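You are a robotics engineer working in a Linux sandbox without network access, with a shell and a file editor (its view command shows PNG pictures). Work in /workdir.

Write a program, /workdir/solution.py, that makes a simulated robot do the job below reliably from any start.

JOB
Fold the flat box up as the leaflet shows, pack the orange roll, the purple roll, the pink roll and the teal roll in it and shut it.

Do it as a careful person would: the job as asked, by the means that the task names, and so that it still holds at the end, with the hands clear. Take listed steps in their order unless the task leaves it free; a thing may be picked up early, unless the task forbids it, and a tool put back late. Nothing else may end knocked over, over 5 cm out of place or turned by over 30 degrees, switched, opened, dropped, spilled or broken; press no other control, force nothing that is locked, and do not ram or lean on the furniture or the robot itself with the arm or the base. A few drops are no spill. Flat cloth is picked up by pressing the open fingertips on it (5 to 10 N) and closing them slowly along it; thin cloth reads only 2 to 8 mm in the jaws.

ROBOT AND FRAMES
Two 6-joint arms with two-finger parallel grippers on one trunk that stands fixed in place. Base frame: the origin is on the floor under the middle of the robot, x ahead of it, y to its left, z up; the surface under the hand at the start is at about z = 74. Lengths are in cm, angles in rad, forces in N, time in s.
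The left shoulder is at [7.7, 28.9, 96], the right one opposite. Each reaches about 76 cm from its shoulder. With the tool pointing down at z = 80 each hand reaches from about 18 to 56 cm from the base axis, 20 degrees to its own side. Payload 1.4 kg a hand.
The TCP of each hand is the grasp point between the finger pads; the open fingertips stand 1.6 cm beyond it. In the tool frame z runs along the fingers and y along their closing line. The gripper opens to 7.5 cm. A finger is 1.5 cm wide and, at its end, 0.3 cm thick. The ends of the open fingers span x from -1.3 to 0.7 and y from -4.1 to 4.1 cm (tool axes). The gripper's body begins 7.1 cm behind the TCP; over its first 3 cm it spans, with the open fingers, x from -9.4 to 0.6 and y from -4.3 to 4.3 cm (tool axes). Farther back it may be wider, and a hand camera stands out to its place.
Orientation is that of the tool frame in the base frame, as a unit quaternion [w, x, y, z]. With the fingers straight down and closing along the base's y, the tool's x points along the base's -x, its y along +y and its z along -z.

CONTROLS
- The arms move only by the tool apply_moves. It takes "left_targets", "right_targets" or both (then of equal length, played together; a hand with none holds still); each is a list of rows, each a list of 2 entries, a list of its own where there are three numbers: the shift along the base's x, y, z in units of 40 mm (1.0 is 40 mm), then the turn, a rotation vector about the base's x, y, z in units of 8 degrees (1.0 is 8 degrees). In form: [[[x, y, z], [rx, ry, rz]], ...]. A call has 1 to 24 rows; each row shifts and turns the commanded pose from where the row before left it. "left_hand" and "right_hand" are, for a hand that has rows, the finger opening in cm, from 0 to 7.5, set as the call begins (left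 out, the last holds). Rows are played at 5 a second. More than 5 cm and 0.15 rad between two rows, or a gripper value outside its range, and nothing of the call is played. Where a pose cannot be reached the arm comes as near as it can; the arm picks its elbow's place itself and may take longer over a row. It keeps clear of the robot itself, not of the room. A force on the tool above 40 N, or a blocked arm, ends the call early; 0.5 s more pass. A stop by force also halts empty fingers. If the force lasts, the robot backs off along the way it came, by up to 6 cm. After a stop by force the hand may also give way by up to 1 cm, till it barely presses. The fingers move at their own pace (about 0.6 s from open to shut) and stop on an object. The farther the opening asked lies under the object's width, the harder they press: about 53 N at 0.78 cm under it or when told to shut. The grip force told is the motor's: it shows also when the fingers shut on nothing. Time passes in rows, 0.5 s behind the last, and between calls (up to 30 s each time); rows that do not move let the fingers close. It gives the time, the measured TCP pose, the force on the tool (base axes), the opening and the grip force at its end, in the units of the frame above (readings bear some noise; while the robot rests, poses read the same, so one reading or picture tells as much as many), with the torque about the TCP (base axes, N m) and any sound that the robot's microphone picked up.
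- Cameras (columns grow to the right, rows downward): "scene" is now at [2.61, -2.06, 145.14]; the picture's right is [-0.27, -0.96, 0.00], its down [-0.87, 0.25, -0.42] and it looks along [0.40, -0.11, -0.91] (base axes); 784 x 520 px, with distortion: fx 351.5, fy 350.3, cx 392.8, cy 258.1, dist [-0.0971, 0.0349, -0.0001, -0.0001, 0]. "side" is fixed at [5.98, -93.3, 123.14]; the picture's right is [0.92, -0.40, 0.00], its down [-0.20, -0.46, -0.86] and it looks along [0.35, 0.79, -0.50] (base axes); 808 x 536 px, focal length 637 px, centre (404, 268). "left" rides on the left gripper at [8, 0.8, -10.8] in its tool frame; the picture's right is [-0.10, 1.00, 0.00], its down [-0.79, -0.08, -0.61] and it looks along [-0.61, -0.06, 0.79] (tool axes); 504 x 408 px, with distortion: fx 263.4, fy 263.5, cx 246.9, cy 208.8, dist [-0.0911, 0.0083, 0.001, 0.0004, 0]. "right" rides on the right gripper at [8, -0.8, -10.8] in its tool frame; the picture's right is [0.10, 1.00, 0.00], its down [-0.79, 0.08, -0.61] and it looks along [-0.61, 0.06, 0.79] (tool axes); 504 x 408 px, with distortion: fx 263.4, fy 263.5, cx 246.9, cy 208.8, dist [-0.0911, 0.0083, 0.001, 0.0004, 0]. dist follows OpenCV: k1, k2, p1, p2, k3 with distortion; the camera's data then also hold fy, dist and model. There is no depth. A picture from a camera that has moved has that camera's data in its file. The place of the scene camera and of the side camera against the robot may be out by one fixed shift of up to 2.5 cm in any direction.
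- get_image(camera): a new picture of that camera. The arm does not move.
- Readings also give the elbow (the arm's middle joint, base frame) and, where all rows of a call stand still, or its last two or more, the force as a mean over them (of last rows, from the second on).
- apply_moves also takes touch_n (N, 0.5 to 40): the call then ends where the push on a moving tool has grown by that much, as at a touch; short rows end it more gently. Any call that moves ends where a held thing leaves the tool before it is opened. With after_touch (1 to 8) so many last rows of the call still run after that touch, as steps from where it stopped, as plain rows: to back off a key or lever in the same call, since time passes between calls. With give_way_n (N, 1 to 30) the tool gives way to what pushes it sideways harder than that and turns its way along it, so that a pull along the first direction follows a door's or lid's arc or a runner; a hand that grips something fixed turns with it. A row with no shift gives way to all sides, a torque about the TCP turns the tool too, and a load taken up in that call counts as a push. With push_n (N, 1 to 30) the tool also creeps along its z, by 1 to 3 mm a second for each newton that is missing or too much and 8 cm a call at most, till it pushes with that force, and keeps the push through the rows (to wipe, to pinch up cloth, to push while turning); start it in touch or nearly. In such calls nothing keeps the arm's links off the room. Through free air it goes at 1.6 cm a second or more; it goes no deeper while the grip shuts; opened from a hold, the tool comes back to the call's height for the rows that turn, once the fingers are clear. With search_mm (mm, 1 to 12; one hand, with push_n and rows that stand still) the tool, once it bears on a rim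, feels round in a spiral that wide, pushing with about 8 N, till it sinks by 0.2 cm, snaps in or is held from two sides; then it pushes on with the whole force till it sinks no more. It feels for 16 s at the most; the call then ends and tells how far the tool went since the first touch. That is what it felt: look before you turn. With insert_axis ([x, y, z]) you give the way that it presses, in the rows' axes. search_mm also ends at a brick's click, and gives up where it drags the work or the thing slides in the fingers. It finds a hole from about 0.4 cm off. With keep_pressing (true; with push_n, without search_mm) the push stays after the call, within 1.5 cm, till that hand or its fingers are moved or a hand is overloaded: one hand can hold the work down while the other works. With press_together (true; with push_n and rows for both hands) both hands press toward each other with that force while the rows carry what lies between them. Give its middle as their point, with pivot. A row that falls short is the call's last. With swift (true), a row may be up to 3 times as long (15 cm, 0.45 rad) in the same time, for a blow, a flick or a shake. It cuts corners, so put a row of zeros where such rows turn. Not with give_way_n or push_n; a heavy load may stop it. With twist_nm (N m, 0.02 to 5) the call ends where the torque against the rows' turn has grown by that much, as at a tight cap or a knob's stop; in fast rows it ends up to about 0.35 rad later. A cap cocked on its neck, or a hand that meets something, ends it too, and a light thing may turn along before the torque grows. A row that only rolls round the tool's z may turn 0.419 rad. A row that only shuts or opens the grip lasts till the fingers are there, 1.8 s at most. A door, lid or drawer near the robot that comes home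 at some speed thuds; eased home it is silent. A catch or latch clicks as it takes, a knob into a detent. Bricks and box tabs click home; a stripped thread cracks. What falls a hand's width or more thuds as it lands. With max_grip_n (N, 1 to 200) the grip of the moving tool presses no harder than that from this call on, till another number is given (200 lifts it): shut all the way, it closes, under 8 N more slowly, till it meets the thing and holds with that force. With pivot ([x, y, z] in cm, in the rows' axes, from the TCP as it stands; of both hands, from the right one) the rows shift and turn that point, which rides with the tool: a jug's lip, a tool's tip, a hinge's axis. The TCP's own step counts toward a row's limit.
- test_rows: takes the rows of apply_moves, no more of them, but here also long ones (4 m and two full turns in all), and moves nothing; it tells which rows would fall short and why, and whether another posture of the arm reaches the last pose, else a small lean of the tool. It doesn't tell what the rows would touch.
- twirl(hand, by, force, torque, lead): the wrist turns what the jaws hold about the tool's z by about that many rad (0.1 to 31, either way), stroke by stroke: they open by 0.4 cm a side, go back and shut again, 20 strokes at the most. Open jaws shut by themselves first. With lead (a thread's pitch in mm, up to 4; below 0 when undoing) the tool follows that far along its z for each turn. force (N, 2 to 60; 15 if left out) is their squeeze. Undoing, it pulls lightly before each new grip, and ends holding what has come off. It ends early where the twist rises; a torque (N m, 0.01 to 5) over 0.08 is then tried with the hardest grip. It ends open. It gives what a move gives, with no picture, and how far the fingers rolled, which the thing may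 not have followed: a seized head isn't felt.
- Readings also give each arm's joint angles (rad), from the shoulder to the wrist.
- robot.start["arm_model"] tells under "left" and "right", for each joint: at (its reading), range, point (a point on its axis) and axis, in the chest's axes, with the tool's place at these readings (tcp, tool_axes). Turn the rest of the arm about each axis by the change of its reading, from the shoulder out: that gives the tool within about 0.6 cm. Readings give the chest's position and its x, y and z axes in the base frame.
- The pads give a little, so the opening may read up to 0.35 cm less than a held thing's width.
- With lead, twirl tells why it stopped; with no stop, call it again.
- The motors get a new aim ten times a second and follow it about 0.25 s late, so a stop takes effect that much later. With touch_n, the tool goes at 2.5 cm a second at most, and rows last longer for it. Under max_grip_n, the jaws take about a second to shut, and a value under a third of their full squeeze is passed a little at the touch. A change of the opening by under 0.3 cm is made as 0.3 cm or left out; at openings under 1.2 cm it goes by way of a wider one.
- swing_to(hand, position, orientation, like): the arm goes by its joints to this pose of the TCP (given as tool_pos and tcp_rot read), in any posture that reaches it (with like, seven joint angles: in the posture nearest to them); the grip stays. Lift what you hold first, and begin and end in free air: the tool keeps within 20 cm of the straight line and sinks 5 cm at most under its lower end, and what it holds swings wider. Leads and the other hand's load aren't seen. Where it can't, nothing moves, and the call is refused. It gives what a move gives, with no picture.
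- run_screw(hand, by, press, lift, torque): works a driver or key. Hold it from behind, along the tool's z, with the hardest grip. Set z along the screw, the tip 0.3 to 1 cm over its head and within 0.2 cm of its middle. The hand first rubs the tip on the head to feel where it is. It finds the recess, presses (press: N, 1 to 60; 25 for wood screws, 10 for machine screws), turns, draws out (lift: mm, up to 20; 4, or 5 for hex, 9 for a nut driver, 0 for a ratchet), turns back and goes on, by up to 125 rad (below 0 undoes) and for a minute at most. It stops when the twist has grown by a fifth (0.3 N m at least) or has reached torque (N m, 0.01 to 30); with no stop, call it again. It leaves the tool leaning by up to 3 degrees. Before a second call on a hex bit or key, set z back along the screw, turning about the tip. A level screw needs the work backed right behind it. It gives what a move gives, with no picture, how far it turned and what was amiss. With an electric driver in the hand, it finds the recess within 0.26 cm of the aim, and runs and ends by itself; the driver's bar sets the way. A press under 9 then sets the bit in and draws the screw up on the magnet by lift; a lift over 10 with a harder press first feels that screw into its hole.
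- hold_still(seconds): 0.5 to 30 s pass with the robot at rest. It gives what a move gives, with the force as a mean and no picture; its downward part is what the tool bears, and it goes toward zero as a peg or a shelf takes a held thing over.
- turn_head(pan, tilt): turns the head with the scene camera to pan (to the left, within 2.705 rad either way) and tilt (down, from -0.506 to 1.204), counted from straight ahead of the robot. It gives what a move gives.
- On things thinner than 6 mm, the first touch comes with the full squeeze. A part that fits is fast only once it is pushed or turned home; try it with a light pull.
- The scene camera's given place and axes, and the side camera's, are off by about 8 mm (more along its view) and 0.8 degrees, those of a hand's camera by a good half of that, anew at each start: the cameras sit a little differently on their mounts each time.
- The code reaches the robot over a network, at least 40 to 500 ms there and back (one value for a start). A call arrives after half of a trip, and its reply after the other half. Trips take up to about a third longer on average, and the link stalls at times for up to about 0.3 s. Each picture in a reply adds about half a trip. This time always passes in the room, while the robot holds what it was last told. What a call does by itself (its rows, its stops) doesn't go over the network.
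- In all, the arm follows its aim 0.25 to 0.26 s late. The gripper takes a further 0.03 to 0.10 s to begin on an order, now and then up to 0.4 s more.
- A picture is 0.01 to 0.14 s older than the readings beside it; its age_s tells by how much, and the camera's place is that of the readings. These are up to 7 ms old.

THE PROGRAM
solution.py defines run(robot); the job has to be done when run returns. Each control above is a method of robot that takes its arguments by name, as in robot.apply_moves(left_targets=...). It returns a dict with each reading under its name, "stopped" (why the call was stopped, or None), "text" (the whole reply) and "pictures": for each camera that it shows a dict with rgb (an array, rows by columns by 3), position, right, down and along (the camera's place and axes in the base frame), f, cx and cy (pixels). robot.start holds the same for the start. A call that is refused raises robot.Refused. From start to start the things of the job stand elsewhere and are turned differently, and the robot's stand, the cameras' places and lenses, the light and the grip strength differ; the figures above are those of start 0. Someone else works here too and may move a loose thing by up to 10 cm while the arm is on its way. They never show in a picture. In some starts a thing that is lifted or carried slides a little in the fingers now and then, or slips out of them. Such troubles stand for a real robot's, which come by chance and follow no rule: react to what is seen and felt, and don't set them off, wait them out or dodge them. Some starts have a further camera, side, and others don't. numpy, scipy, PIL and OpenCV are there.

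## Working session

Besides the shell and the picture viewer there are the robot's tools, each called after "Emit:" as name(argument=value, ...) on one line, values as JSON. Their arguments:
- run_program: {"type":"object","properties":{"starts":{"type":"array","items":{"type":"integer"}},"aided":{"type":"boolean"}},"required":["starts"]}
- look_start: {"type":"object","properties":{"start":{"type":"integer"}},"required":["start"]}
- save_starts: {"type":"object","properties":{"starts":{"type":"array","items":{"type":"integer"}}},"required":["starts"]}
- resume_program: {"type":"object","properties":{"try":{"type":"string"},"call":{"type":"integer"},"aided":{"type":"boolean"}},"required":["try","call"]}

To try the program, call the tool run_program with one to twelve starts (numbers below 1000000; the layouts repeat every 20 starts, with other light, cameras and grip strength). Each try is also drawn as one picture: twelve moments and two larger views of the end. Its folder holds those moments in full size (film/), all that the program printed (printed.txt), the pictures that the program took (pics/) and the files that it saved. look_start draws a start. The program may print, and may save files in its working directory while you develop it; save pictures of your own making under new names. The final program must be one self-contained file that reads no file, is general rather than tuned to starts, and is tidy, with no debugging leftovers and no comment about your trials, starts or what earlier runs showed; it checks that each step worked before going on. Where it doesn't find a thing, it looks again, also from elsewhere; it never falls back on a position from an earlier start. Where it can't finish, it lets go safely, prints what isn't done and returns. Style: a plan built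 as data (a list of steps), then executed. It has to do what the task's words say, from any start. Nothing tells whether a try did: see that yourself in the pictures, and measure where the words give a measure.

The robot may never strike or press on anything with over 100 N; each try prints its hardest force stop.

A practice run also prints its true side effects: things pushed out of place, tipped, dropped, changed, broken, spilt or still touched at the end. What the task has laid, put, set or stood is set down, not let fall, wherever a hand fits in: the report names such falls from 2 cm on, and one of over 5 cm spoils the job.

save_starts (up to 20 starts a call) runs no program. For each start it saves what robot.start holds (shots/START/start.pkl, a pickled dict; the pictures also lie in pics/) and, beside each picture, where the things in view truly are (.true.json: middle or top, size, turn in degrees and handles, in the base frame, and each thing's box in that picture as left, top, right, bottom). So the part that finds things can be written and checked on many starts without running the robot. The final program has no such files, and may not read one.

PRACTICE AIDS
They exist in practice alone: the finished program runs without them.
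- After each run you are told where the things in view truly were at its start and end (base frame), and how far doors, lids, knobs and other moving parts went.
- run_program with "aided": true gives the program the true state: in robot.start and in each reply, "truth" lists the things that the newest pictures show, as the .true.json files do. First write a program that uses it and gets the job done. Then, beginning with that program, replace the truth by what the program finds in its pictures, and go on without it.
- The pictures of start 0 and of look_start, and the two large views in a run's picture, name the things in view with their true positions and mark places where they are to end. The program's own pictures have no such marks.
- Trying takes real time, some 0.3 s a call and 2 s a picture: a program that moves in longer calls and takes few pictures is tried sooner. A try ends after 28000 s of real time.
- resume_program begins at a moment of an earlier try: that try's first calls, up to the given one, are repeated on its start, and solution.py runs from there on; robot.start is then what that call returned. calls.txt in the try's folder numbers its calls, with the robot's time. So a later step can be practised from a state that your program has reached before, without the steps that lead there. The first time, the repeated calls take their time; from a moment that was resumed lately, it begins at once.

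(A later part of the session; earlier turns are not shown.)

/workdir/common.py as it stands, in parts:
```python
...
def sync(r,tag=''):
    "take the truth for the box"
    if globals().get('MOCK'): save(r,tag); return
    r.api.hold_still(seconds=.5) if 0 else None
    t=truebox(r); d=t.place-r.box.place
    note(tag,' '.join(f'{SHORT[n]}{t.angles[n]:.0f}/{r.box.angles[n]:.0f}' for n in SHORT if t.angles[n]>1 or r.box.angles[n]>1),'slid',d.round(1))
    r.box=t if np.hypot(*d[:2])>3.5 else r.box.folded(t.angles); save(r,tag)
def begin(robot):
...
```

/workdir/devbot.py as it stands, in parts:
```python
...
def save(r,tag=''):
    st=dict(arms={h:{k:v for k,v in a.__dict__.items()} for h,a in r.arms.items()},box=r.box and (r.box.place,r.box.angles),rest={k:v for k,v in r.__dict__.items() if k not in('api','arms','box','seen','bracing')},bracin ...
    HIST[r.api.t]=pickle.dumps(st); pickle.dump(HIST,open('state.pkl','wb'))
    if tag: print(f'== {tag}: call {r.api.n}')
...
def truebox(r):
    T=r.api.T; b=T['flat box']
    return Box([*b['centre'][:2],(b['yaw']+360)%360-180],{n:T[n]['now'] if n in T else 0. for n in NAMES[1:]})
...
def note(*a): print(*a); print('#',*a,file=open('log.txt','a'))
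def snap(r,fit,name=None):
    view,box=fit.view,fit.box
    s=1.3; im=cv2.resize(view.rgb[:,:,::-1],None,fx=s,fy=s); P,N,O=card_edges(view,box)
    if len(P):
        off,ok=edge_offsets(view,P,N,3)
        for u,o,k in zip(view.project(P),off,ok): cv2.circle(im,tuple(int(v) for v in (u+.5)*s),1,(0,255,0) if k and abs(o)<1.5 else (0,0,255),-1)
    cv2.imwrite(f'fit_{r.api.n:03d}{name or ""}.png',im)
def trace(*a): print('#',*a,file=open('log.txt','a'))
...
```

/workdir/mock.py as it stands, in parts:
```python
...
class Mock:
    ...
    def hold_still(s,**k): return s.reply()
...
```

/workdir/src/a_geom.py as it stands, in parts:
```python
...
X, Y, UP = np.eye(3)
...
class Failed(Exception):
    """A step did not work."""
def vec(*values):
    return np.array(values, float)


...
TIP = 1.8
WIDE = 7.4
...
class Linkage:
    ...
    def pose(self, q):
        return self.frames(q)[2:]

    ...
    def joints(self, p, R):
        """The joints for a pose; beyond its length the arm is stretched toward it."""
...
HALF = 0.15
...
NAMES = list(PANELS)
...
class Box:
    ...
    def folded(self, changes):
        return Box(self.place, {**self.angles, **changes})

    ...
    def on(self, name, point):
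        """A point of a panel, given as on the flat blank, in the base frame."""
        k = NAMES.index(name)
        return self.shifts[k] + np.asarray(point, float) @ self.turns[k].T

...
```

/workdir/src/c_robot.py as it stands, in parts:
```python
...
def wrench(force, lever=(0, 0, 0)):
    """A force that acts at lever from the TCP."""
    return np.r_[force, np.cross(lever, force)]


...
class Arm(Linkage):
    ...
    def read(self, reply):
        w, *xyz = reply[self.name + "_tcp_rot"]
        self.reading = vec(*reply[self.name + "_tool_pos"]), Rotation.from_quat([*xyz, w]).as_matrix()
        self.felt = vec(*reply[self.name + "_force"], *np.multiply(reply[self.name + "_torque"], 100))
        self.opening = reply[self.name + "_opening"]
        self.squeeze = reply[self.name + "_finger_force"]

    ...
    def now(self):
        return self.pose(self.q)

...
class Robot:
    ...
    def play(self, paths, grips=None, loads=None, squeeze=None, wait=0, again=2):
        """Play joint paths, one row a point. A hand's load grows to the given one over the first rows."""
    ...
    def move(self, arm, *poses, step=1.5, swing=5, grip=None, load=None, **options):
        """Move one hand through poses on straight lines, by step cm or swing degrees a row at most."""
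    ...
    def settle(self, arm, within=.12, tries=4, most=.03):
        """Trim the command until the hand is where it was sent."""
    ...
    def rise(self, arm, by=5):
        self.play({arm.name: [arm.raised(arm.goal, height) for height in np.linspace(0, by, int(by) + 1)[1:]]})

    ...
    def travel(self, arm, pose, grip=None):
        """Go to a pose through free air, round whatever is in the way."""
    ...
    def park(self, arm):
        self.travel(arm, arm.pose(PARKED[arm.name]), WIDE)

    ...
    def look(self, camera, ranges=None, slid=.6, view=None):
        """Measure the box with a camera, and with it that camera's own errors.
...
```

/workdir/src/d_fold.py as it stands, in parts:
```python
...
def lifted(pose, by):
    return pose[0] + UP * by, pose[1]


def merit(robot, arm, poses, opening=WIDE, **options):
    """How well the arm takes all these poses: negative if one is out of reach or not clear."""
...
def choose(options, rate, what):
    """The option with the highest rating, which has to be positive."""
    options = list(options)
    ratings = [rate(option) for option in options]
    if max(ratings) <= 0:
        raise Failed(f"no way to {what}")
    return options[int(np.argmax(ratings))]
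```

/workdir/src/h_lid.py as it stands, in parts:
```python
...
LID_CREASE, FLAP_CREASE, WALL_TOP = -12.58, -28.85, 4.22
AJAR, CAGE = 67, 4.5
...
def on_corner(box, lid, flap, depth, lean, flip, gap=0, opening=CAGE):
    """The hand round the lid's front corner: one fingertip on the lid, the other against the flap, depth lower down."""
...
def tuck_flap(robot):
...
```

```bash
cd /workdir && cat src/h_lid.py devbot.py common.py e39.py mk.sh cc.sh c.sh; cat dw.py mock.py
```

```text
# ---------------------------------------------------------------- the back wall and the lid
# The lid has no catch. The flap is creased only so far that it still springs against the inner wall, which holds the lid.

LID_CREASE, FLAP_CREASE, WALL_TOP = -12.58, -28.85, 4.22
AJAR, CAGE = 67, 4.5


def carried(pose, before, after, name):
    """Where a pose gets to that rides on a panel."""
    k = NAMES.index(name)
    Q = after.turns[k] @ before.turns[k].T
    return after.shifts[k] + Q @ (pose[0] - before.shifts[k]), Q @ pose[1]


def raise_back(robot):
    """Pinch the flap's raised edge, crease the flap, and stand the lid and the back wall up by it."""
    over, eased = vec(100), vec(58)
    first = np.clip(robot.box.angles["flap"] - 40, -25, 0)

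    def depth(cut):
        return min(2.2, (cut.edge(cut.rests)[1] + HALF) / cos(first), (cut.widths[-1] - .6) * sin(cut.rests.sum() - first))

    def lifting(cut, most, back=0):
        pose = cut.pinch(eased, eased[0] - 90, deep, back)[0]
        boxes = [robot.box.folded({"back wall": wall, "lid": min(wall / 2, 12)}) for wall in np.arange(0, most + 1, 7.)]
        return [carried(pose, robot.box, box, "lid") for box in boxes]

    def rate(cut):
        poses = [cut.pinch(start, first, deep, back)[0] for back in (6, 0)] + [cut.pinch(over, over[0] - 90, deep)[0]]
        room = np.minimum(cut.room(poses + lifting(cut, 63), 3, also=family("back wall")),
                          np.r_[1, 1, 1, cut.room(lifting(cut, 63, 4), 3, also=family("back wall"))])
        cut.most = 7 * (np.argmax(np.r_[room, -1] < 0) - 4)
        return cut.most - 40 - abs(cut.lean) / 4 - abs(cut.along)

    cuts = sections(robot, ["flap"], leans=range(-30, 31, 10))
    start, deep = cuts[0].rests, depth(cuts[0])
    cut = choose(cuts, rate, "raise the back wall")
    arm, holder = cut.arm, robot.other(cut.arm)
    note("back", arm.name, cut.along, cut.lean, cut.flip, cut.most, round(deep, 1))
    holds = ((most, brace_pose(robot, holder, [(x, y) for x in (0, -3, 3)], joints_of(arm, lifting(cut, most)[::-2] + lifting(cut, most - 28, 4)[-1:]), 8))
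             for most in range(cut.most, 42, -7) for y in (1, 4))
    cut.most, hold = next((pair for pair in holds if pair[1] is not None), (0, None))
    brace(robot, holder, hold, 8)
    closed = vec(90 + first)
    take_edge(robot, cut, first, deep, closed, 3)
    steer(robot, cut, closed, over, deep, 3, wait=2)
    steer(robot, cut, over, eased, deep, 0)
    path, away = lifting(cut, cut.most), lifting(cut, cut.most, 4)
    for i in range(0, len(path), 4):
        robot.move(arm, *path[i:i + 4], swing=4, wait=1)
    wall = springs_back_to(cut.most) - 5
    back = int(wall / 7)
    robot.move(arm, *path[:back - 1:-1], swing=4, wait=1)
    robot.move(arm, grip=3, wait=3)
    robot.move(arm, away[back], step=1.2)
    robot.box = robot.box.folded({"flap": eased[0], "back wall": wall, "lid": 6})
    let_go(robot)


def on_lid(box, wall, lid, along, roll, lean, flip, gap=0):
    """The open hand behind the lid with its front fingertip along from the lid's crease, and the load that closes the lid."""
    box = box.folded({"back wall": wall, "lid": lid})
    gap += max(0, (WIDTH["lid"] - along) * np.tan(np.radians(110 - wall - lid - roll)))
    tip = box.on("lid", (0, LID_CREASE - along, -HALF - gap))
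    pose = placed(tip, tool(box.R[:, 1], roll, lean, flip), (.55 * np.sign(lean * flip), flip * (WIDE / 2 + HALF), TIP))
    return pose, wrench(box.turns[NAMES.index("lid")][:, 2] * 18 / along * (wall > 85), tip - pose[0])


def astride_back(lid):
    """The wall's and the lid's angles, the front fingertip's place and the roll, with the rear fingertip on the back wall."""
    alongs = np.arange(4, 9, .02)
    spans = vec(.2, 1.4) + alongs[:, None] * heading(90 - lid) + HALF * heading(180 - lid)
    i = np.abs(np.linalg.norm(spans, axis=1) - WIDE - HALF).argmin()
    return 90, lid, alongs[i], np.degrees(np.arctan2(spans[i, 1], spans[i, 0]))


def on_corner(box, lid, flap, depth, lean, flip, gap=0, opening=CAGE):
    """The hand round the lid's front corner: one fingertip on the lid, the other against the flap, depth lower down."""
    tilt = np.degrees(np.arcsin(depth / opening))
    down = (depth - HALF + HALF * cos(flap)) / sin(flap)
    past = max(down - WIDTH["flap"], 0)
    out = (down - past) * cos(flap) + HALF * sin(flap) - past * sin(flap) * sin(tilt) / cos(tilt)
    tip = box.folded({"back wall": 90, "lid": lid}).on("lid", (0, FLAP_CREASE - out - gap, depth - HALF))
    return placed(tip, tool(-box.R[:, 1], tilt + lid - 90, lean, flip), (.55 * np.sign(lean * flip), -flip * opening / 2, TIP))


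def lid_stages(box):
    wall, lid = (box.angles[name] for name in ("back wall", "lid"))
    stages = [(a, lid, np.interp(a + lid, (15, 45), (15.2, 14)), 35) for a in np.linspace(wall - 5, 88, 7)]
    return stages + [(90, a, np.interp(a, (12, 50), (14, 5.5)), 33) for a in np.linspace(lid + 6, 58, 9)] + [astride_back(AJAR)]


def sweep(box, style):
    stages = lid_stages(box)
    p, R = on_lid(box, *stages[0], *style, .5)[0]
    p = p + UP * max(0, TABLE + 1 - (p + R @ vec(0, -style[1] * WIDE / 2, TIP))[2])
    return [(p - 5 * R[:, 2], R), (p, R)] + [on_lid(box, *stage, *style)[0] for stage in stages[1:]]


def shut_lid(robot):
    """One hand brings the lid down and backs the box, while the other pushes the flap in behind the inner wall."""
    arm, helper = robot.arms["right"], robot.arms["left"]
    styles = [(lean, flip) for lean in range(-30, 31, 10) for flip in (1, -1)]
    style = choose(styles, lambda s: min(1, merit(robot, arm, sweep(robot.box, s), other=False)) * (100 - abs(s[0])), "shut the lid")
    note("shut", style)
    later = [robot.box.folded({"back wall": 90, "lid": a}) for a in (45, 60, AJAR + 4)]
    hold = brace_pose(robot, helper, [(x, 8.3, WALL_TOP) for x in (0, -4, 4)], joints_of(arm, sweep(robot.box, style)[::-3]), 10, later)
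    brace(robot, helper, hold, 10, -.2 * robot.box.R[:, 1])
    robot.travel(arm, placed(robot.box.at((0, -26, 19)), tool(robot.box.R[:, 1], 25, *style)), WIDE)
    wall, lid = (robot.box.angles[name] for name in ("back wall", "lid"))
    snap(robot, robot.look(arm.name, {"back wall": (wall - 20, wall + 15), "lid": (lid - 12, lid + 12)}))
    robot.travel(arm, sweep(robot.box, style)[0])
    robot.move(arm, sweep(robot.box, style)[1], step=1, wait=1)
    for stage in lid_stages(robot.box)[1:]:
        pose, load = on_lid(robot.box, *stage, *style)
        trace(np.round(stage))
        robot.move(arm, pose, load=load, step=.8, wait=1)
    forward = robot.box.R[:, 1]
    robot.move(arm, load=load + wrench(3 * forward), wait=3)
    robot.move(arm, load=load, wait=2)
    robot.box = robot.box.folded({"back wall": 90, "lid": AJAR})
    save(robot, "ajar")
    tuck_flap(robot)


def tuck_flap(robot):
    backer, arm = robot.arms["right"], robot.arms["left"]
    flap, forward = robot.box.angles["flap"], robot.box.R[:, 1]

    def poses(style):
        ready = on_corner(robot.box, AJAR, flap, 3.2, *style, 1)
        return [lifted(ready, 3.5), ready] + [on_corner(robot.box, *stage, *style) for stage in ((AJAR, 100, 2.5), (85, 116, 1.2), (90, 100, -.3))]

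    def rate(style):
        rating = min(merit(robot, arm, poses(style), CAGE, other=False), merit(robot, arm, poses(style)[:4], CAGE))
        return min(1, rating) * (100 - abs(style[0]))

    style = choose([(lean, flip) for lean in range(-30, 31, 10) for flip in (1, -1)], rate, "tuck the flap in")
    robot.bracing = None
    robot.move(arm, wait=3)
    p, R = arm.pose(arm.goal)
    robot.move(arm, (p + UP * 1.5 + forward, R), (p + UP * 3 + 4 * forward, R), step=1)
    robot.travel(arm, poses(style)[0], CAGE)
    snap(robot, robot.look(arm.name, {"lid": (AJAR - 12, AJAR + 10), "flap": (flap - 15, flap + 15)}))
    lid, flap = (robot.box.angles[name] for name in ("lid", "flap"))
    note("tuck", style, round(lid), round(flap))
    robot.move(arm, lifted(on_corner(robot.box, lid, flap, 3.2, *style, .8), .8), step=.8, wait=1)
    robot.settle(arm, .25)
    backing = backer.pose(backer.goal)[1] @ vec(0, 0, TIP) - forward * WIDE / 2

    def go(lid, flap, depth, push, press, gap=0):
        """How far short of its aim the front fingertip stays, and how far above its aim the rear one."""
        trace(round(lid), round(flap), depth, round(push, 1), press)
        goal = on_corner(robot.box, lid, flap, depth, *style, gap)
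        inward, down = robot.box.folded({"lid": lid}).turns[NAMES.index("lid")].T[1:]
        front, rear = (vec(0, side * style[1] * CAGE / 2, TIP) for side in (-1, 1))
        loads = {"left": wrench(push * inward, goal[1] @ front) + wrench(press * down, goal[1] @ rear),
                 "right": wrench(.7 * push * forward, backing)}
        paths = {"left": np.linspace(arm.goal, arm.joints(*goal), 5)[1:], "right": [backer.goal]}
        robot.play(paths if backing.any() else {"left": paths["left"]}, loads=loads, wait=1)
        shift, swing = arm.now[0] - goal[0], arm.now[1] - goal[1]
        return -(shift + swing @ front) @ inward, (shift + swing @ rear)[2]

    lid, push = min(max(lid + 2, AJAR), 74), 0
    go(lid, flap, 3.2, 0, 1, .5)
    for angle, depth in ((flap + 15, 3.2), (85, 3), (97, 2.5)):
        for _ in range(4):
            short = go(lid, angle, depth, push + 1.5, 1)[0]
            push = np.clip(push + np.clip(3 * short, -1.5, 1.5), -1, 9)
            if short < .25:
                break
    save(robot, "pushed")
    go(77, 97, 2.4, push + 1.5, 2)
    for angle in (97, 100, 104, 108, 112, 116):
        go(81, angle, 2.3, push + 1.5, 4)
        short, high = go(85, angle, 1.2, push + 1.5, 6)
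        trace("short, high", round(short, 2), round(high, 2))
        if high < .6:
            break
        push = min(push + 1, 10)
    else:
        raise Failed("the flap does not go in")
    go(85, 90, 1.2, 0, 4, .4)
    backing = np.zeros(3)
    robot.move(backer, wait=2)
    robot.rise(backer, 8)
    for press in (5, 8, 12):
        go(90, 90, -.3, 0, press, .5)
    save(robot, "pressed")
    robot.move(arm, wait=4)
    robot.rise(arm, 8)
    robot.box = robot.box.folded({"back wall": 90, "lid": 90, "flap": 88})

# ======== dev harness
import pickle,glob,sys,traceback
np.set_printoptions(precision=2,suppress=True,linewidth=200)
TRUE={'left side':'far side','right side':'near side','left front ear':'far front ear','right front ear':'near front ear','left back ear':'far back ear','right back ear':'near back ear','left lid wing':'far wing','right lid wing':'near wing','lid flap':'flap'}
class Api:
    def __init__(s,r): s.r=r; s.start=r.start; s.T={}; s.n=0; s.t=r.start['time_s']; s.see(r.start); s.ex=None; s.keys=set()
    def see(s,o):
        s.fresh=set()
        for t in o.get('truth') or []:
            n=t['name'].replace('flat box ',''); n=TRUE.get(n,n); s.T[n]=t; s.fresh.add(n)
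    def __getattr__(s,name):
        def f(**k):
            s.k=k; o=getattr(s.r,name)(**k); s.n+=1; s.see(o); s.t=o.get('time_s',s.t); s.o=o
            if o.get('stopped'): print('STOP',s.n,o['stopped'][:110])
            ex=[l for l in o['text'].split('\n') if l.split(':')[0] not in o and l.strip()] if name=='apply_moves' else s.ex
            if ex and ex!=s.ex: print('TEXT',s.n,[l[:200] for l in ex[:3]])
            s.ex=ex
            for key in o:
                if key not in s.start and key not in('stopped','text','truth','heard','taken') and 'stop' not in key and 'mean' not in key and 'allow' not in key and (key not in s.keys or 'reach' in key): s.keys.add(key); print('KEY',s.n,key,str(o[key])[:200])
            if o.get('heard'): print('HEARD',s.n,o['heard'])
            return o
        return f
HIST={}
def save(r,tag=''):
    st=dict(arms={h:{k:v for k,v in a.__dict__.items()} for h,a in r.arms.items()},box=r.box and (r.box.place,r.box.angles),rest={k:v for k,v in r.__dict__.items() if k not in('api','arms','box','seen','bracing')},bracing=r.bracing and r.bracing.name,n=r.api.n,T=r.api.T)
    HIST[r.api.t]=pickle.dumps(st); pickle.dump(HIST,open('state.pkl','wb'))
    if tag: print(f'== {tag}: call {r.api.n}')
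def boot(robot):
    if robot.start['time_s']==0: r=Robot(Api(robot))
    else:
        r=Robot.__new__(Robot); r.api=Api(robot); r.arms={h:Arm.__new__(Arm) for h in HANDS}
        H=pickle.load(open(glob.glob(f'/workdir/runs/{RESUME}*/state.pkl')[0],'rb')); HIST.update({t:v for t,v in H.items() if t<=robot.start['time_s']+.7})
        st=pickle.loads(HIST[max(HIST)]); assert abs(max(HIST)-robot.start['time_s'])<1.5,(max(HIST),robot.start['time_s'])
        for h,a in st['arms'].items(): r.arms[h].__dict__.update({'unsure':False,**a})
        r.clicks=0; r.box=st['box'] and Box(*st['box']); r.__dict__.update(st['rest']); r.bracing=r.arms.get(st.get('bracing')); r.api.n=st['n']; r.api.T={**st['T'],**r.api.T}
    globals()["CUR"]=r; return r
def truebox(r):
    T=r.api.T; b=T['flat box']
    return Box([*b['centre'][:2],(b['yaw']+360)%360-180],{n:T[n]['now'] if n in T else 0. for n in NAMES[1:]})
def say(r,tag,arm=None,parts=(),extra=''):
    T=r.api.T; out=f'{r.api.n} {tag}:'
    if arm:
        p,R=arm.now; g=arm.pose(arm.goal)
        out+=f' dp{((p-g[0])@r.box.R).round(1)} dr{(np.degrees(rotation_vector(R@g[1].T))@r.box.R).round(0)} F{(arm.felt[:3]@r.box.R).round(0)} o{arm.opening:.2f} g{arm.squeeze:.0f}'
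    out+=' | '+' '.join(f"{n}={T[n]['now']:.0f}{'' if n in r.api.fresh else '*'}/{r.box.angles[n]:.0f}" for n in parts if n in T)
    if 'flat box' in T: b=truebox(r); out+=f" B{b.place[:2]}{b.place[2]:.0f}/{r.box.place.round(1)}"
    print(out,extra)
_bf=best_fit
def best_fit(view,box,prior,loose,ranges):
    if not globals().get('MOCK') and 'flat box' in CUR.api.T:
        d={k:v for k,v in view.__dict__.items() if k not in('brown','light')}
        pickle.dump((d,box.place,box.angles,prior,loose,ranges,truebox(CUR).angles,CUR.api.fresh),open(f'look_{CUR.api.n:03d}.pkl','wb'))
    return _bf(view,box,prior,loose,ranges)
SHORT={'far side':'fs','near side':'ns','far front ear':'ffe','near front ear':'nfe','far back ear':'fbe','near back ear':'nbe','front wall':'fw','wall top':'wt','inner wall':'iw','back wall':'bw','lid':'lid','far wing':'fwg','near wing':'nwg','flap':'flap'}
_take=Robot.take; LAST={}
def V(v,d=1): return ','.join(f'{x:.{d}f}'.replace('-0.0','0.0') if d else str(int(round(x))) for x in v)
def take(r,reply):
    _take(r,reply); api=r.api; fr=[f for f in traceback.extract_stack()[:-1] if f.name not in('play','move','<module>')][-1]
    out=f'{api.n} {fr.name}:{fr.lineno}'; B=r.box.R if r.box else np.eye(3)
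    for h,a in r.arms.items():
        if h+'_targets' in api.k or api.k.get('hand')==h:
            p,R=a.now; g=a.pose(a.goal)
            out+=f' {h[0].upper()}{len(api.k.get(h+"_targets",[]))} e{V((p+TIP*R[:,2]-g[0]-TIP*g[1][:,2])@B)} r{V(np.degrees(rotation_vector(R@g[1].T))@B,0)} F{V(a.felt[:3]@B,0)} T{V(a.felt[3:]@B,0)} o{a.opening:.1f}g{a.squeeze:.0f}'
            d=np.linalg.norm(a.told[0]-a.reading[0])
            if d>6: out+=f' d{d:.0f}/{np.linalg.norm(rotation_vector(a.told[1]@a.reading[1].T)):.2f}/{np.abs(a.joints(*a.told)-a.joints(*a.reading)).max():.2f}'
    ch=[n for n in SHORT if n in api.T and abs(api.T[n]['now']-LAST.get(n,0))>.9]; LAST.update({n:api.T[n]['now'] for n in ch})
    out+=' | '+' '.join(f'{SHORT[n]}{LAST[n]:.0f}' for n in ch)
    if 'flat box' in api.T:
        b=np.r_[truebox(r).place,api.T['flat box']['centre'][2]-74.1]
        if np.abs((b-LAST.get('b',0))*[1,1,.3,1.5]).max()>.25: out+=' B'+V(b[:3+(b[3]>.15)]); LAST['b']=b
    open('log.txt','a').write(out+'\n'); return reply
Robot.take=take
def note(*a): print(*a); print('#',*a,file=open('log.txt','a'))
def snap(r,fit,name=None):
    view,box=fit.view,fit.box
    s=1.3; im=cv2.resize(view.rgb[:,:,::-1],None,fx=s,fy=s); P,N,O=card_edges(view,box)
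    if len(P):
        off,ok=edge_offsets(view,P,N,3)
        for u,o,k in zip(view.project(P),off,ok): cv2.circle(im,tuple(int(v) for v in (u+.5)*s),1,(0,255,0) if k and abs(o)<1.5 else (0,0,255),-1)
    cv2.imwrite(f'fit_{r.api.n:03d}{name or ""}.png',im)
def trace(*a): print('#',*a,file=open('log.txt','a'))
def probe(r,arm):
    "hand pose against the box, seen by its own camera"
    if globals().get('MOCK'): return
    view=r.view(arm.name); box=r.box.folded(truebox(r).angles)
    fit=_bf(view,box,np.diag(vec(.8,.8,.5,.04,.04,.04)**2),{},{}); snap(r,fit)
    p,R=arm.now; Q=fit.view.R@view.R.T; p=fit.view.eye+Q@(p-view.eye); R=Q@R
    tips=[(p+R@vec(0,s*arm.opening/2,TIP)-box.origin)@box.R for s in (1,-1)]
    trace('probe tips',V(tips[0],2),V(tips[1],2),'z',V(R[:,2]@box.R,2),'shift',V(fit.change[:3]@box.R),V(np.degrees(fit.change[3:])@box.R),f'{fit.agree}/{fit.count}')
def calibrate(r,arm,spots):
    for (x,y,z),head,roll,lean in spots:
        opts=[placed(r.box.at((x+dx,y+dy,z)),tool(turn(UP,head+dh)@Y,roll,lean+dl)) for dx in (0,-4,4) for dy in (0,5) for dh in (0,-25,25) for dl in (0,-15,-30,-45,15)]
        ok=[o for o in opts if merit(r,arm,[o])>1]
        r.travel(arm,ok[0],WIDE); f=r.look(arm.name,slid=0); snap(r,f)
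        note('cal',arm.name,f'{np.degrees(arm.offset).round(1)} {f.change[:3]} {np.degrees(f.change[3:]).round(1)} {f.agree}/{f.count}')
def drag(r,arm,goal):
    a=r.box; b=Box(goal,a.angles); R=tool(Y)
    def P(box,h,z): return placed(box.at((0,0,z)),turn(UP,box.place[2]+h)@R)
    h=choose((0,30,-30,60,-60,90,-90),lambda h:merit(r,arm,[P(a,h,4),P(a,h,.3),P(b,h,.3)]),'drag')
    r.travel(arm,P(a,h,3),WIDE); r.move(arm,P(a,h,.3),step=.5,load=wrench(-UP*5),wait=2)
    way=unit(b.origin-a.origin)
    r.move(arm,P(b,h,.3),step=.5,swing=2,load=wrench(-UP*5+way*2),wait=2)
    r.move(arm,load=wrench(-UP*2),wait=2); r.move(arm,P(b,h,9),step=1); r.box=b; r.look(arm.name,slid=1.5)
def sync(r,tag=''):
    "take the truth for the box"
    if globals().get('MOCK'): save(r,tag); return
    r.api.hold_still(seconds=.5) if 0 else None
    t=truebox(r); d=t.place-r.box.place
    note(tag,' '.join(f'{SHORT[n]}{t.angles[n]:.0f}/{r.box.angles[n]:.0f}' for n in SHORT if t.angles[n]>1 or r.box.angles[n]>1),'slid',d.round(1))
    r.box=t if np.hypot(*d[:2])>3.5 else r.box.folded(t.angles); save(r,tag)
def begin(robot):
    r=boot(robot); R=r.arms['right']; L=r.arms['left']
    if not r.box:
        r.box=truebox(r); r.doubt[:3,:3]=np.diag(vec(1,1,2)**2)
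        r.leaflet=vec(r.api.T['label roll tray']['centre'][0]+17,0,74),vec(-.866,0,.5)
        pass
        r.park(R)
        calibrate(r,L,[((0,6,14),-50,0,-15),((0,8,9),0,-20,0),((0,8,9),-110,15,-20)]); r.park(L)
        calibrate(r,R,[((2,0,16),0,0,0),((0,-4,8),90,15,0),((-2,-8,8),-60,-20,0),((0,-18,9),0,15,-20)])
        drag(r,R,(38.5,-17,-5)); save(r,'dragged')
    if not getattr(r,'rolls',0): r.rolls={n[:-5]:vec(*t['centre'][:2]) for n,t in r.api.T.items() if n.endswith(' roll')}
    return r,R,L
def passes(r,chain,want,lift=14,n=7,most=163):
    for i in range(n):
        a=sum(r.box.angles[c] for c in chain)
        if a>=want: return
        if a<lift: fold(r,chain)
        elif a<55: curl(r,chain)
        else: flatten(r,chain,most); most+=5
        sync(r,'pass')
    raise Failed(str(chain))
RESUME="093"
def rolls(r):
    b=truebox(r); note('rolls',*[f"{n[:3]} {V((vec(*t['centre'])-b.origin)@b.R)} t{t['tilt']}"+(f" seen {V((vec(*r.rolls[n[:-5]],74)-r.box.origin)[:2]@r.box.R[:2,:2])};" if n[:-5] in r.rolls else '') for n,t in r.api.T.items() if n.endswith(' roll') and t['centre'][1]<0])
def run(robot):
    r,R,L=begin(robot)
    try:
        for c in ('purple','pink','teal'):
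            if globals().get('MOCK'): r.rolls[c]=r.box.at((*SPOTS[c],0))[:2]
            else: pack(r,c); rolls(r); save(r,'packed')
        shut_lid(r); sync(r,'shut')
        r.park(L); r.park(R); r.api.hold_still(seconds=3); sync(r,'end')
    except Failed as e: print('FAILED',e)
#!/bin/bash
cd /workdir; cat src/[a-y]_*.py devbot.py common.py $1 > solution.py; python3 -m py_compile solution.py
#!/bin/bash
W=${W:-165} ./c.sh $1 $2 $3 | grep -vE "^[0-9]+ (land|settle|travel|recover|brace|rise|let_go)" | sed -E 's/ d[0-9./]+//'
#!/bin/bash
# compact log with the trace comment at the end of each line
./l.sh $1 $2 $3 | awk '/^#/{m=$0; gsub(/ +/," ",m); next}{print $0, m; m=""}' | sed -E 's/:[0-9]+ / /' | cut -c1-${W:-170}
"all of src with a saved state: r=state('082',call)"
import pickle,glob,json,sys,time
for f in sorted(glob.glob('/workdir/src/[a-y]_*.py')): exec(open(f).read())
np.set_printoptions(precision=2,suppress=True,linewidth=190)
def note(*a): print(*a)
def trace(*a): pass
def state(run,call=None):
    H=pickle.load(open(glob.glob(f'/workdir/runs/{run}*/state.pkl')[0],'rb')); S=[pickle.loads(H[t]) for t in sorted(H)]
    st=[s for s in S if call is None or s['n']<=call][-1]
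    r=Robot.__new__(Robot); r.arms={h:Arm.__new__(Arm) for h in HANDS}
    for h,a in st['arms'].items(): r.arms[h].__dict__.update({'unsure':False,**a})
    r.box=Box(*st['box']); r.__dict__.update(st['rest']); r.bracing=None; r.rolls=getattr(r,'rolls',0) or {n[:-5]:vec(*t['centre'][:2]) for n,t in st['T'].items() if n.endswith(' roll')}
    return r,r.arms['right'],r.arms['left']
"""Dry run without physics: renders the box that the program believes in. usage: mock.py start | mock.py run call"""
import sys,pickle,json,glob,os,copy,numpy as np,cv2
from scipy.spatial.transform import Rotation as Rt
G={'__name__':'sol'}; exec(compile(open('/workdir/solution.py').read(),'solution.py','exec'),G)
def frames():
    import types
    f=sys._getframe()
    while f: yield types.SimpleNamespace(name=f.f_code.co_name,f_locals=f.f_locals); f=f.f_back
class Mock:
    Refused=Exception
    def __init__(s,i):
        s.start=st=pickle.load(open(f'/workdir/shots/{i}/start.pkl','rb')); T={}
        for f in glob.glob(f'/workdir/shots/{i}/pics/*.true.json'):
            for t in json.load(open(f))['things']: T[t['name']]=t
        st['truth']=list(T.values()); s.o={k:copy.deepcopy(v) for k,v in st.items() if k not in('pictures','truth','arm_model')}; s.o['text']=''
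        s.P={h:(np.array(st[h+'_tool_pos']),Rt.from_quat(np.roll(st[h+'_tcp_rot'],-1)).as_matrix()) for h in('left','right')}
    def reply(s):
        r=G.get('CUR')
        for h,a in r.arms.items():
            p,R=a.pose(a.aim); s.P[h]=p,R; s.o[h+'_tool_pos']=list(p); s.o[h+'_tcp_rot']=list(np.roll(Rt.from_matrix(R).as_quat(),1)); s.o[h+"_force"]=[0,0,8 if any(f.name=='land' and f.f_locals.get('height',1)<.1 for f in frames()) else 0]; s.o[h+'_torque']=[0,0,0]
        s.o['time_s']+=1; s.o['stopped']=None; return dict(s.o)
    def apply_moves(s,**k):
        for h in s.P:
            if h+'_hand' in k: assert h+'_targets' in k; s.o[h+'_opening']=next((f.f_locals['opening'] for f in frames() if 0),k[h+'_hand'])
            s.o[h+'_opening']=next((f.f_locals['opening']-.25 for f in frames() if f.name=='fold' and h+'_targets' in k and 'waits' in f.f_locals and not any(g.name=='lift_thumb' for g in frames())),s.o[h+'_opening'])
            assert len(k.get(h+'_targets',[]))<=24 and np.isfinite(np.array(k.get(h+'_targets',[0]))).all()
        if os.environ.get('OFF'):
            for h,a in G['CUR'].arms.items():
                if h+'_targets' in k:
                    p,R=a.pose(a.aim); o=a.told[0]-p; l=getattr(s,h,o*0); setattr(s,h,o)
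                    if np.linalg.norm(o)>3: print(G['CUR'].api.n+1,len(k[h+'_targets']),o.round(1),'%.1f d%.1f rot%.0f'%(np.linalg.norm(o),np.linalg.norm(o-l),np.degrees(np.linalg.norm(G['rotation_vector'](a.told[1]@R.T)))))
        return s.reply()
    def swing_to(s,**k): return s.reply()
    def hold_still(s,**k): return s.reply()
    def get_image(s,camera):
        r=G['CUR']; pic=dict(s.start['pictures'][camera])
        if camera in s.P:
            a=r.arms[camera]; p,R=a.pose(a.aim); C=R@a.camera[1]; pic.update(position=p+R@a.camera[0],right=C[:,0],down=C[:,1],along=C[:,2])
            if len(a.mounts)<5: a.mounts=[np.zeros(3)]*5
        v=G['View'](pic); W,H=v.size
        if camera in s.P: p,R=a.pose(a.aim+a.offset); v.eye,v.R=p+R@(a.camera[0]+np.median(a.mounts,0)),R@a.camera[1]
        im=np.full((H*2,W*2,3),120,'u1'); b=r.box; Q=[]
        for n,pn in G['PANELS'].items():
            o=np.array(pn[3]); o=np.concatenate([np.linspace(x,y,8)[:-1] for x,y in zip(o,np.roll(o,-1,0))]); F=[b.on(n,np.c_[o,o[:,0]*0+z]) for z in(.15,-.15)]
            F.sort(key=lambda f:-np.linalg.norm(f.mean(0)-v.eye)); Q.append((n!='base',abs(b.angles.get(n,0))>5,-np.linalg.norm(F[0].mean(0)-v.eye),F))
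        px=lambda P:np.int32(v.project(P)*2+1)
        for q in sorted(Q,key=lambda q:q[:3]):
            cv2.fillPoly(im,[px(q[3][0])],(50,45,40) if q[1] else (170,135,95)); cv2.fillPoly(im,[px(q[3][1])],(170,135,95))
            if not q[0]:
                for sl in G['SLOTS']: cv2.fillPoly(im,[px(b.on('base',np.c_[sl,[.15]*4]))],(60,60,60))
        pic['rgb']=cv2.resize(im,(int(W),int(H)),interpolation=cv2.INTER_AREA); return dict(pictures={camera:pic},text='',time_s=s.o['time_s'])
os.makedirs('/tmp/mock',exist_ok=True); os.chdir('/tmp/mock'); G['MOCK']=True
m=Mock(int(sys.argv[1]))
if len(sys.argv)>2:
    H=pickle.load(open(glob.glob(f'/workdir/runs/{G["RESUME"]}*/state.pkl')[0],'rb')); t=[t for t,v in H.items() if pickle.loads(v)['n']==int(sys.argv[2])][0]
    m.start['time_s']=m.o['time_s']=t; m.start['truth']=[]
G['run'](m)
```

```bash
cd /workdir && ls runs | tail -5 && ls runs/094* | head -30 && ./cc.sh 896 990 094 | sed -E 's/ T[-0-9,]+//g' | cut -c1-150; ls pics v | head -40
```

```text
090_start18
091_start18
092_start18
093_start18
094_start18
calls.txt
film
film.png
fit_845.png
fit_865.png
fit_888.png
fit_912.png
fit_936.png
log.txt
look_845.pkl
look_865.pkl
look_888.pkl
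look_912.pkl
look_936.pkl
pics
printed.txt
solution.py
state.pkl
914 shut_lid R6 e-0.4,-0.2,-0.3 r-1,1,-1 F0,0,1 o7.4g0 |  
915 shut_lid R5 e-0.1,-0.5,-0.5 r-2,0,-1 F2,-3,-1 o7.4g0 |  # [28. 1. 15. 35.]
916 shut_lid R7 e0.0,-0.6,-0.6 r-2,0,0 F2,-4,0 o7.4g0 | lid3 # [40. 1. 14. 35.]
917 shut_lid R7 e-0.1,-0.6,-0.5 r-2,0,-1 F2,-3,0 o7.4g0 | lid6 # [52. 1. 14. 35.]
918 shut_lid R7 e0.0,-0.6,-0.6 r-2,0,-1 F2,-2,-1 o7.4g0 | lid8 # [64. 1. 14. 35.]
919 shut_lid R7 e0.1,-0.5,-0.5 r-2,0,-1 F4,-3,0 o7.4g0 | lid10 # [76. 1. 14. 35.]
920 shut_lid R6 e-0.1,-0.2,-0.4 r-1,0,-1 F3,-2,-1 o7.4g0 |  # [88. 1. 14. 35.]
921 shut_lid R4 e-0.2,0.1,-0.3 r0,0,-1 F4,-2,1 o7.4g0 |  # [90. 7. 14. 33.]
922 shut_lid R3 e-0.3,0.1,-0.2 r0,1,0 F3,-1,0 o7.4g0 | lid12 # [90. 13. 14. 33.]
923 shut_lid R4 e-0.4,0.0,-0.2 r-1,1,-1 F0,-2,1 o7.4g0 | lid18 # [90. 19. 12. 33.]
924 shut_lid R4 e-0.6,0.0,-0.2 r-1,1,0 F0,-2,3 o7.4g0 | nbe90 bw91 lid24 # [90. 26. 11. 33.]
925 shut_lid R4 e-0.5,0.1,-0.1 r0,1,-1 F0,0,3 o7.4g0 | lid30 # [90. 32. 9. 33.]
926 shut_lid R4 e-0.5,0.2,-0.2 r-1,1,-1 F-1,-2,4 o7.4g0 | fbe90 lid37 # [90. 39. 8. 33.]
927 shut_lid R4 e-0.5,0.4,-0.1 r0,1,-1 F0,1,3 o7.4g0 | lid45 # [90. 45. 7. 33.]
928 shut_lid R3 e-0.6,0.6,0.0 r1,1,0 F0,1,4 o7.4g1 | lid51 # [90. 52. 6. 33.]
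929 shut_lid R2 e-0.7,0.4,-0.1 r0,1,0 F1,-1,5 o7.4g0 | lid56 # [90. 58. 6. 33.]
930 shut_lid R3 e-0.7,-0.6,-0.8 r-2,1,-1 F0,-1,3 o7.4g0 | lid69 # [90. 67. 7. 33.]
931 shut_lid R4 e-0.8,-0.3,-0.8 r-2,1,-1 F0,-3,2 o7.4g0 | lid71 
932 shut_lid R3 e-0.8,-0.2,-0.8 r-2,2,-1 F0,0,4 o7.4g0 |  
933 tuck_flap L4 e0.0,-0.3,0.2 r0,0,0 F2,0,-1 o0.0g4 |  
934 tuck_flap L6 e0.6,-0.2,0.1 r1,0,0 F4,-1,-2 o0.0g4 |  
937 tuck_flap L5 e0.0,-0.3,0.4 r0,0,0 F0,-1,2 o4.5g0 |  # tuck (20, -1) 68 56
939 go L5 e-0.5,0.4,-0.5 r2,1,0 F0,-1,3 o4.5g0 R5 e-0.7,-0.3,-0.9 r-2,1,-1 F-1,0,0 o7.4g0 | lid74 # 70 56 3.2 0 1
940 go L5 e-0.6,0.4,-0.6 r1,1,1 F-4,3,1 o4.5g0 R5 e-0.8,-0.2,-0.9 r-2,2,-1 F-1,-1,1 o7.4g0 | bw90 lid75 nwg95 flap54 B38.8,-17.3,-12.0 # 70 71 3.2 1
941 go L5 e-0.6,0.5,-0.9 r1,2,0 F-3,6,0 o4.5g0 R5 e-0.8,-0.1,-0.9 r-2,1,-1 F0,-2,1 o7.4g1 | bw89 flap68 # 70 85 3 2.1 1
942 go L5 e-0.6,0.4,-0.9 r1,1,0 F-4,5,0 o4.5g1 R5 e-0.8,-0.1,-0.9 r-2,2,-1 F-1,-2,1 o7.4g1 |  # 70 85 3 3.0 1
943 go L5 e-0.6,0.3,-0.9 r1,2,0 F-4,7,0 o4.5g2 R5 e-0.8,-0.2,-0.9 r-2,2,-1 F0,-3,1 o7.4g2 | fbe89 bw86 lid78 flap80 # 70 97 2.5 3.6 1
944 go L5 e0.0,-0.1,0.0 r1,0,1 F4,1,2 o4.5g1 R5 e-0.8,-0.2,-0.9 r-2,2,-1 F-1,-2,0 o7.4g2 | nbe89 lid84 flap77 # 77 97 2.4 3.7 2
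945 go L5 e0.1,-0.1,0.7 r0,0,0 F3,1,6 o4.5g0 R5 e-0.7,-0.2,-0.9 r-2,2,-1 F0,-3,0 o7.4g2 | flap76 # 81 97 2.3 3.7 4
946 go L5 e-0.4,0.0,1.0 r-1,1,-1 F-5,9,12 o4.5g1 R5 e-0.8,-0.2,-0.9 r-2,1,-1 F-1,-3,0 o7.4g1 | flap71 # 85 97 1.2 3.7 6
947 go L5 e0.3,0.1,1.1 r1,-1,0 F3,4,7 o4.5g1 R5 e-0.7,-0.2,-0.9 r-2,2,-1 F0,-3,2 o7.4g1 |  # 81 100 2.3 4.7 4
948 go L5 e-0.3,0.2,0.9 r0,1,-1 F-5,10,10 o4.5g0 R5 e-0.8,-0.2,-0.9 r-2,2,-1 F-1,-3,0 o7.4g1 | flap69 # 85 100 1.2 4.7 6
949 go L5 e0.3,0.1,1.3 r1,-1,0 F3,4,8 o4.5g2 R5 e-0.7,-0.3,-0.9 r-2,2,-1 F0,-4,1 o7.4g1 |  # 81 104 2.3 5.7 4
950 go L5 e-0.2,0.3,1.0 r0,1,0 F-4,11,11 o4.5g2 R5 e-0.7,-0.3,-0.9 r-2,2,-1 F0,-5,3 o7.4g2 |  # 85 104 1.2 5.7 6
951 go L5 e0.3,0.4,1.3 r1,-1,1 F3,6,8 o4.5g2 R5 e-0.7,-0.3,-0.9 r-2,2,-1 F0,-5,2 o7.4g2 |  # 81 108 2.3 6.7 4
952 go L5 e-0.2,0.4,1.0 r0,1,0 F-4,13,11 o4.5g3 R5 e-0.7,-0.3,-0.9 r-2,1,-1 F0,-7,2 o7.4g2 |  # 85 108 1.2 6.7 6
953 go L5 e0.3,0.5,1.3 r2,-1,0 F2,6,9 o4.5g3 R5 e-0.7,-0.3,-0.9 r-2,1,-1 F0,-7,2 o7.4g3 |  # 81 112 2.3 7.7 4
954 go L5 e-0.3,0.5,1.0 r0,1,0 F-5,14,11 o4.5g4 R5 e-0.7,-0.3,-0.9 r-2,1,-1 F0,-6,2 o7.4g2 |  # 85 112 1.2 7.7 6
955 go L5 e0.3,0.5,1.4 r2,-1,1 F2,7,10 o4.5g3 R5 e-0.7,-0.3,-0.9 r-2,1,-1 F0,-7,2 o7.4g3 |  # 81 116 2.3 8.7 4
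956 go L5 e-0.2,0.4,1.0 r0,1,0 F-5,14,11 o4.5g5 R5 e-0.7,-0.3,-0.9 r-2,2,-1 F-1,-6,3 o7.4g3 | flap72 B39.0,-17.4,-13.0 # 85 116 1.2 8.7 6
pics:

v:
E_023_start18_left.pkl
E_023_start18_right.pkl
E_023_start9_left.pkl
E_023_start9_right.pkl
calfit.pkl
calfit2.pkl
m.png
m0.png
m1.png
```

View /workdir/runs/094_start18/film.png

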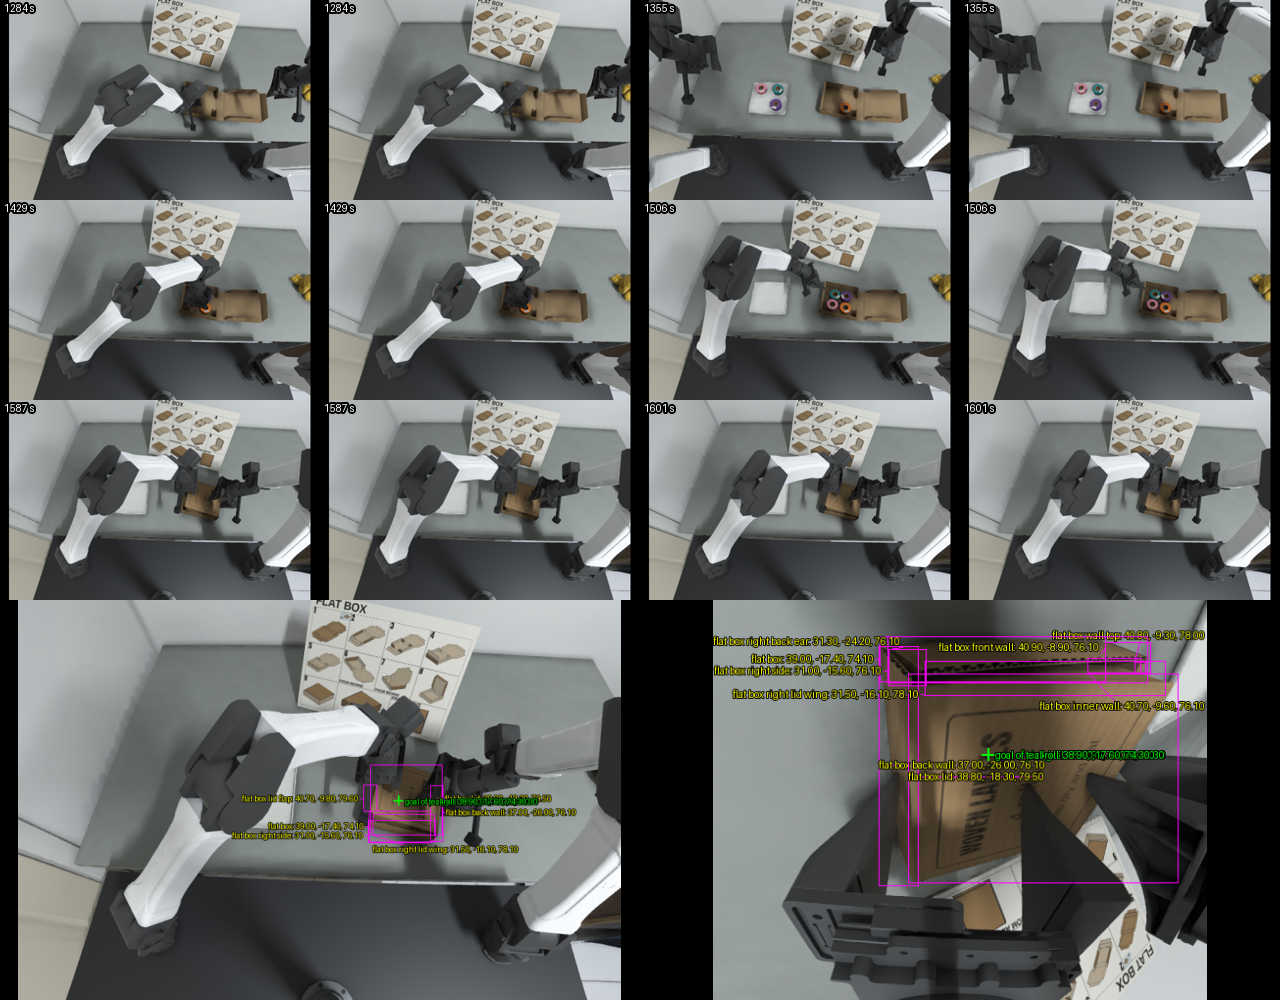

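View /workdir/start0/pics/000_scene.png

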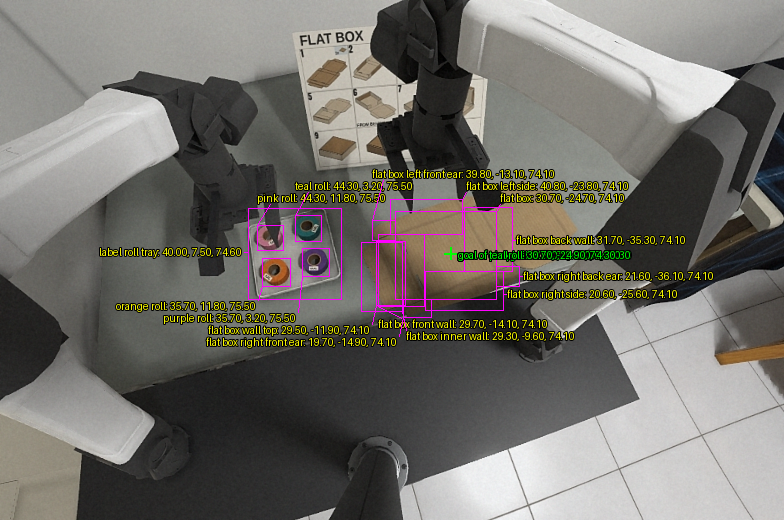

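```bash
cd /workdir && python3 - <<'E'
s=open('src/h_lid.py').read()
i=s.index('def tuck_flap')
s=s[:i]+'''def tuck_flap(robot):
    backer, arm = robot.arms["right"], robot.arms["left"]
    flap, forward = robot.box.angles["flap"], robot.box.R[:, 1]

    def poses(style):
        ready = on_corner(robot.box, AJAR, flap, 3.2, *style, 1)
        return [lifted(ready, 3.5), ready] + [on_corner(robot.box, *stage, *style) for stage in ((AJAR, 100, 2.5), (85, 116, 1.2), (90, 100, -.3))]

    def rate(style):
        rating = min(merit(robot, arm, poses(style), CAGE, other=False), merit(robot, arm, poses(style)[:4], CAGE))
        return min(1, rating) * (100 - abs(style[0]))

    style = choose([(lean, flip) for lean in range(-30, 31, 10) for flip in (1, -1)], rate, "tuck the flap in")
    robot.bracing = None
    robot.move(arm, wait=3)
    p, R = arm.pose(arm.goal)
    robot.move(arm, (p + UP * 1.5 + forward, R), (p + UP * 3 + 4 * forward, R), step=1)
    robot.travel(arm, poses(style)[0], CAGE)
    snap(robot, robot.look(arm.name, {"lid": (AJAR - 12, AJAR + 10), "flap": (flap - 15, flap + 15)}))
    lid, flap = (robot.box.angles[name] for name in ("lid", "flap"))
    note("tuck", style, round(lid), round(flap))
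    robot.move(arm, lifted(on_corner(robot.box, lid, flap, 3.2, *style, .8), .8), step=.8, wait=1)
    robot.settle(arm, .25)
    backing = backer.pose(backer.goal)[1] @ vec(0, 0, TIP) - forward * WIDE / 2
    front, rear = (vec(.55 * np.sign(np.prod(style)), side * style[1] * CAGE / 2, TIP) for side in (-1, 1))

    def go(lid, flap, depth, push, press, gap=0):
        """How far short of its aim the front fingertip stays, and how far above its aim the rear one."""
        trace(round(lid), round(flap), depth, round(push, 1), round(press, 1))
        goal = on_corner(robot.box, lid, flap, depth, *style, gap)
        inward, down = robot.box.folded({"lid": lid}).turns[NAMES.index("lid")].T[1:]
        loads = {"left": wrench(push * inward, goal[1] @ front) + wrench(press * down, goal[1] @ rear),
                 "right": wrench(.7 * push * forward, backing)}
        paths = {"left": np.linspace(arm.goal, arm.joints(*goal), 5)[1:], "right": [backer.goal]}
        robot.play(paths if backing.any() else {"left": paths["left"]}, loads=loads, wait=1)
        shift, swing = arm.now[0] - goal[0], arm.now[1] - goal[1]
        return -(shift + swing @ front) @ inward, (shift + swing @ rear)[2]

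    def flap_held():
        k, (p, R) = NAMES.index("lid"), arm.now
        _, along, down = (p + R @ front - robot.box.shifts[k]) @ robot.box.turns[k]
        trace("tip", round(FLAP_CREASE - along, 2), round(down, 2))
        return np.degrees(np.arctan2(down, FLAP_CREASE - along)) + 3

    lid, push, press = min(max(lid + 2, AJAR), 72), 0, 0
    go(lid, flap, 3.2, 0, 0, .5)
    for angle, depth in ((flap + 15, 3.2), (85, 3), (100, 2.5), (100, 2.5), (100, 2.5), (100, 2.5)):
        for _ in range(3):
            short, high = go(lid, angle, depth, push + 1.5, press)
            push = np.clip(push + np.clip(3 * short, -1.5, 1.5), -1, 9)
            press = np.clip(press + np.clip(1.5 * high, -1, 1), -4, 3)
            if short < .25:
                break
        robot.box = robot.box.folded({"flap": flap_held()})
        snap(robot, robot.look(arm.name, {"lid": (lid - 6, lid + 10)}))
        note("held", round(flap_held()), *(f"{n} {robot.box.angles[n]:.0f}/{truebox(robot).angles[n]:.0f}" for n in ("back wall", "lid", "flap")), robot.box.place, robot.seen.agree, robot.seen.count)
        if truebox(robot).angles["flap"] > 96:
            break
    save(robot, "pushed")
    go(77, 100, 2.4, push + 1.5, press + 1)
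    for angle in (100, 104, 108, 112, 116):
        go(81, angle, 2.3, push + 1.5, 2)
        short, high = go(85, angle, 1.2, push + 1.5, 5)
        trace("short, high", round(short, 2), round(high, 2))
        if high < .6:
            break
        go(74, angle, 2.4, push + 1.5, press)
        push = min(push + 1, 10)
    else:
        raise Failed("the flap does not go in")
    go(85, 90, 1.2, 0, 4, .4)
    backing = np.zeros(3)
    robot.move(backer, wait=2)
    robot.rise(backer, 8)
    for press in (5, 8, 12, 16):
        go(90, 90, -.3, 0, press, .5)
    save(robot, "pressed")
    robot.move(arm, wait=4)
    robot.rise(arm, 8)
    robot.box = robot.box.folded({"back wall": 90, "lid": 90, "flap": 88})
'''
s=s.replace('tip = box.folded({"back wall": 90, "lid": lid}).on("lid", (0, FLAP_CREASE - out - gap, depth - HALF))','tip = box.folded({"lid": lid + 90 - box.angles["back wall"]}).on("lid", (0, FLAP_CREASE - out - gap, depth - HALF))')
open('src/h_lid.py','w').write(s)
E
cat > e40.py <<'E'
RESUME="094"
def run(robot):
    r,R,L=begin(robot)
    try:
        r.move(R,lifted(R.pose(R.goal),.9),load=R.load*.5,wait=2)
        tuck_flap(r); sync(r,'shut')
        r.park(L); r.park(R); r.api.hold_still(seconds=3); sync(r,'end')
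    except Failed as e: print('FAILED',e)
E
./mk.sh e40.py && python3 mock.py 18 932 2>&1 | tail -12
```

```text
tuck (20, -1) 67 47
held 77 back wall 90/91 lid 67/71 flap 77/48 [ 39.2  -15.69  -8.76] 141 144
held 88 back wall 90/91 lid 68/71 flap 89/48 [ 39.18 -15.67  -8.76] 131 134
held 100 back wall 89/91 lid 68/71 flap 100/48 [ 39.18 -15.64  -8.71] 132 141
held 100 back wall 90/91 lid 67/71 flap 100/48 [ 39.17 -15.69  -8.66] 110 119
held 100 back wall 90/91 lid 67/71 flap 100/48 [ 39.16 -15.68  -8.61] 128 137
held 100 back wall 90/91 lid 67/71 flap 100/48 [ 39.16 -15.66  -8.53] 136 145
== pushed: call 951
== pressed: call 965
== shut: call 967
== end: call 971
```

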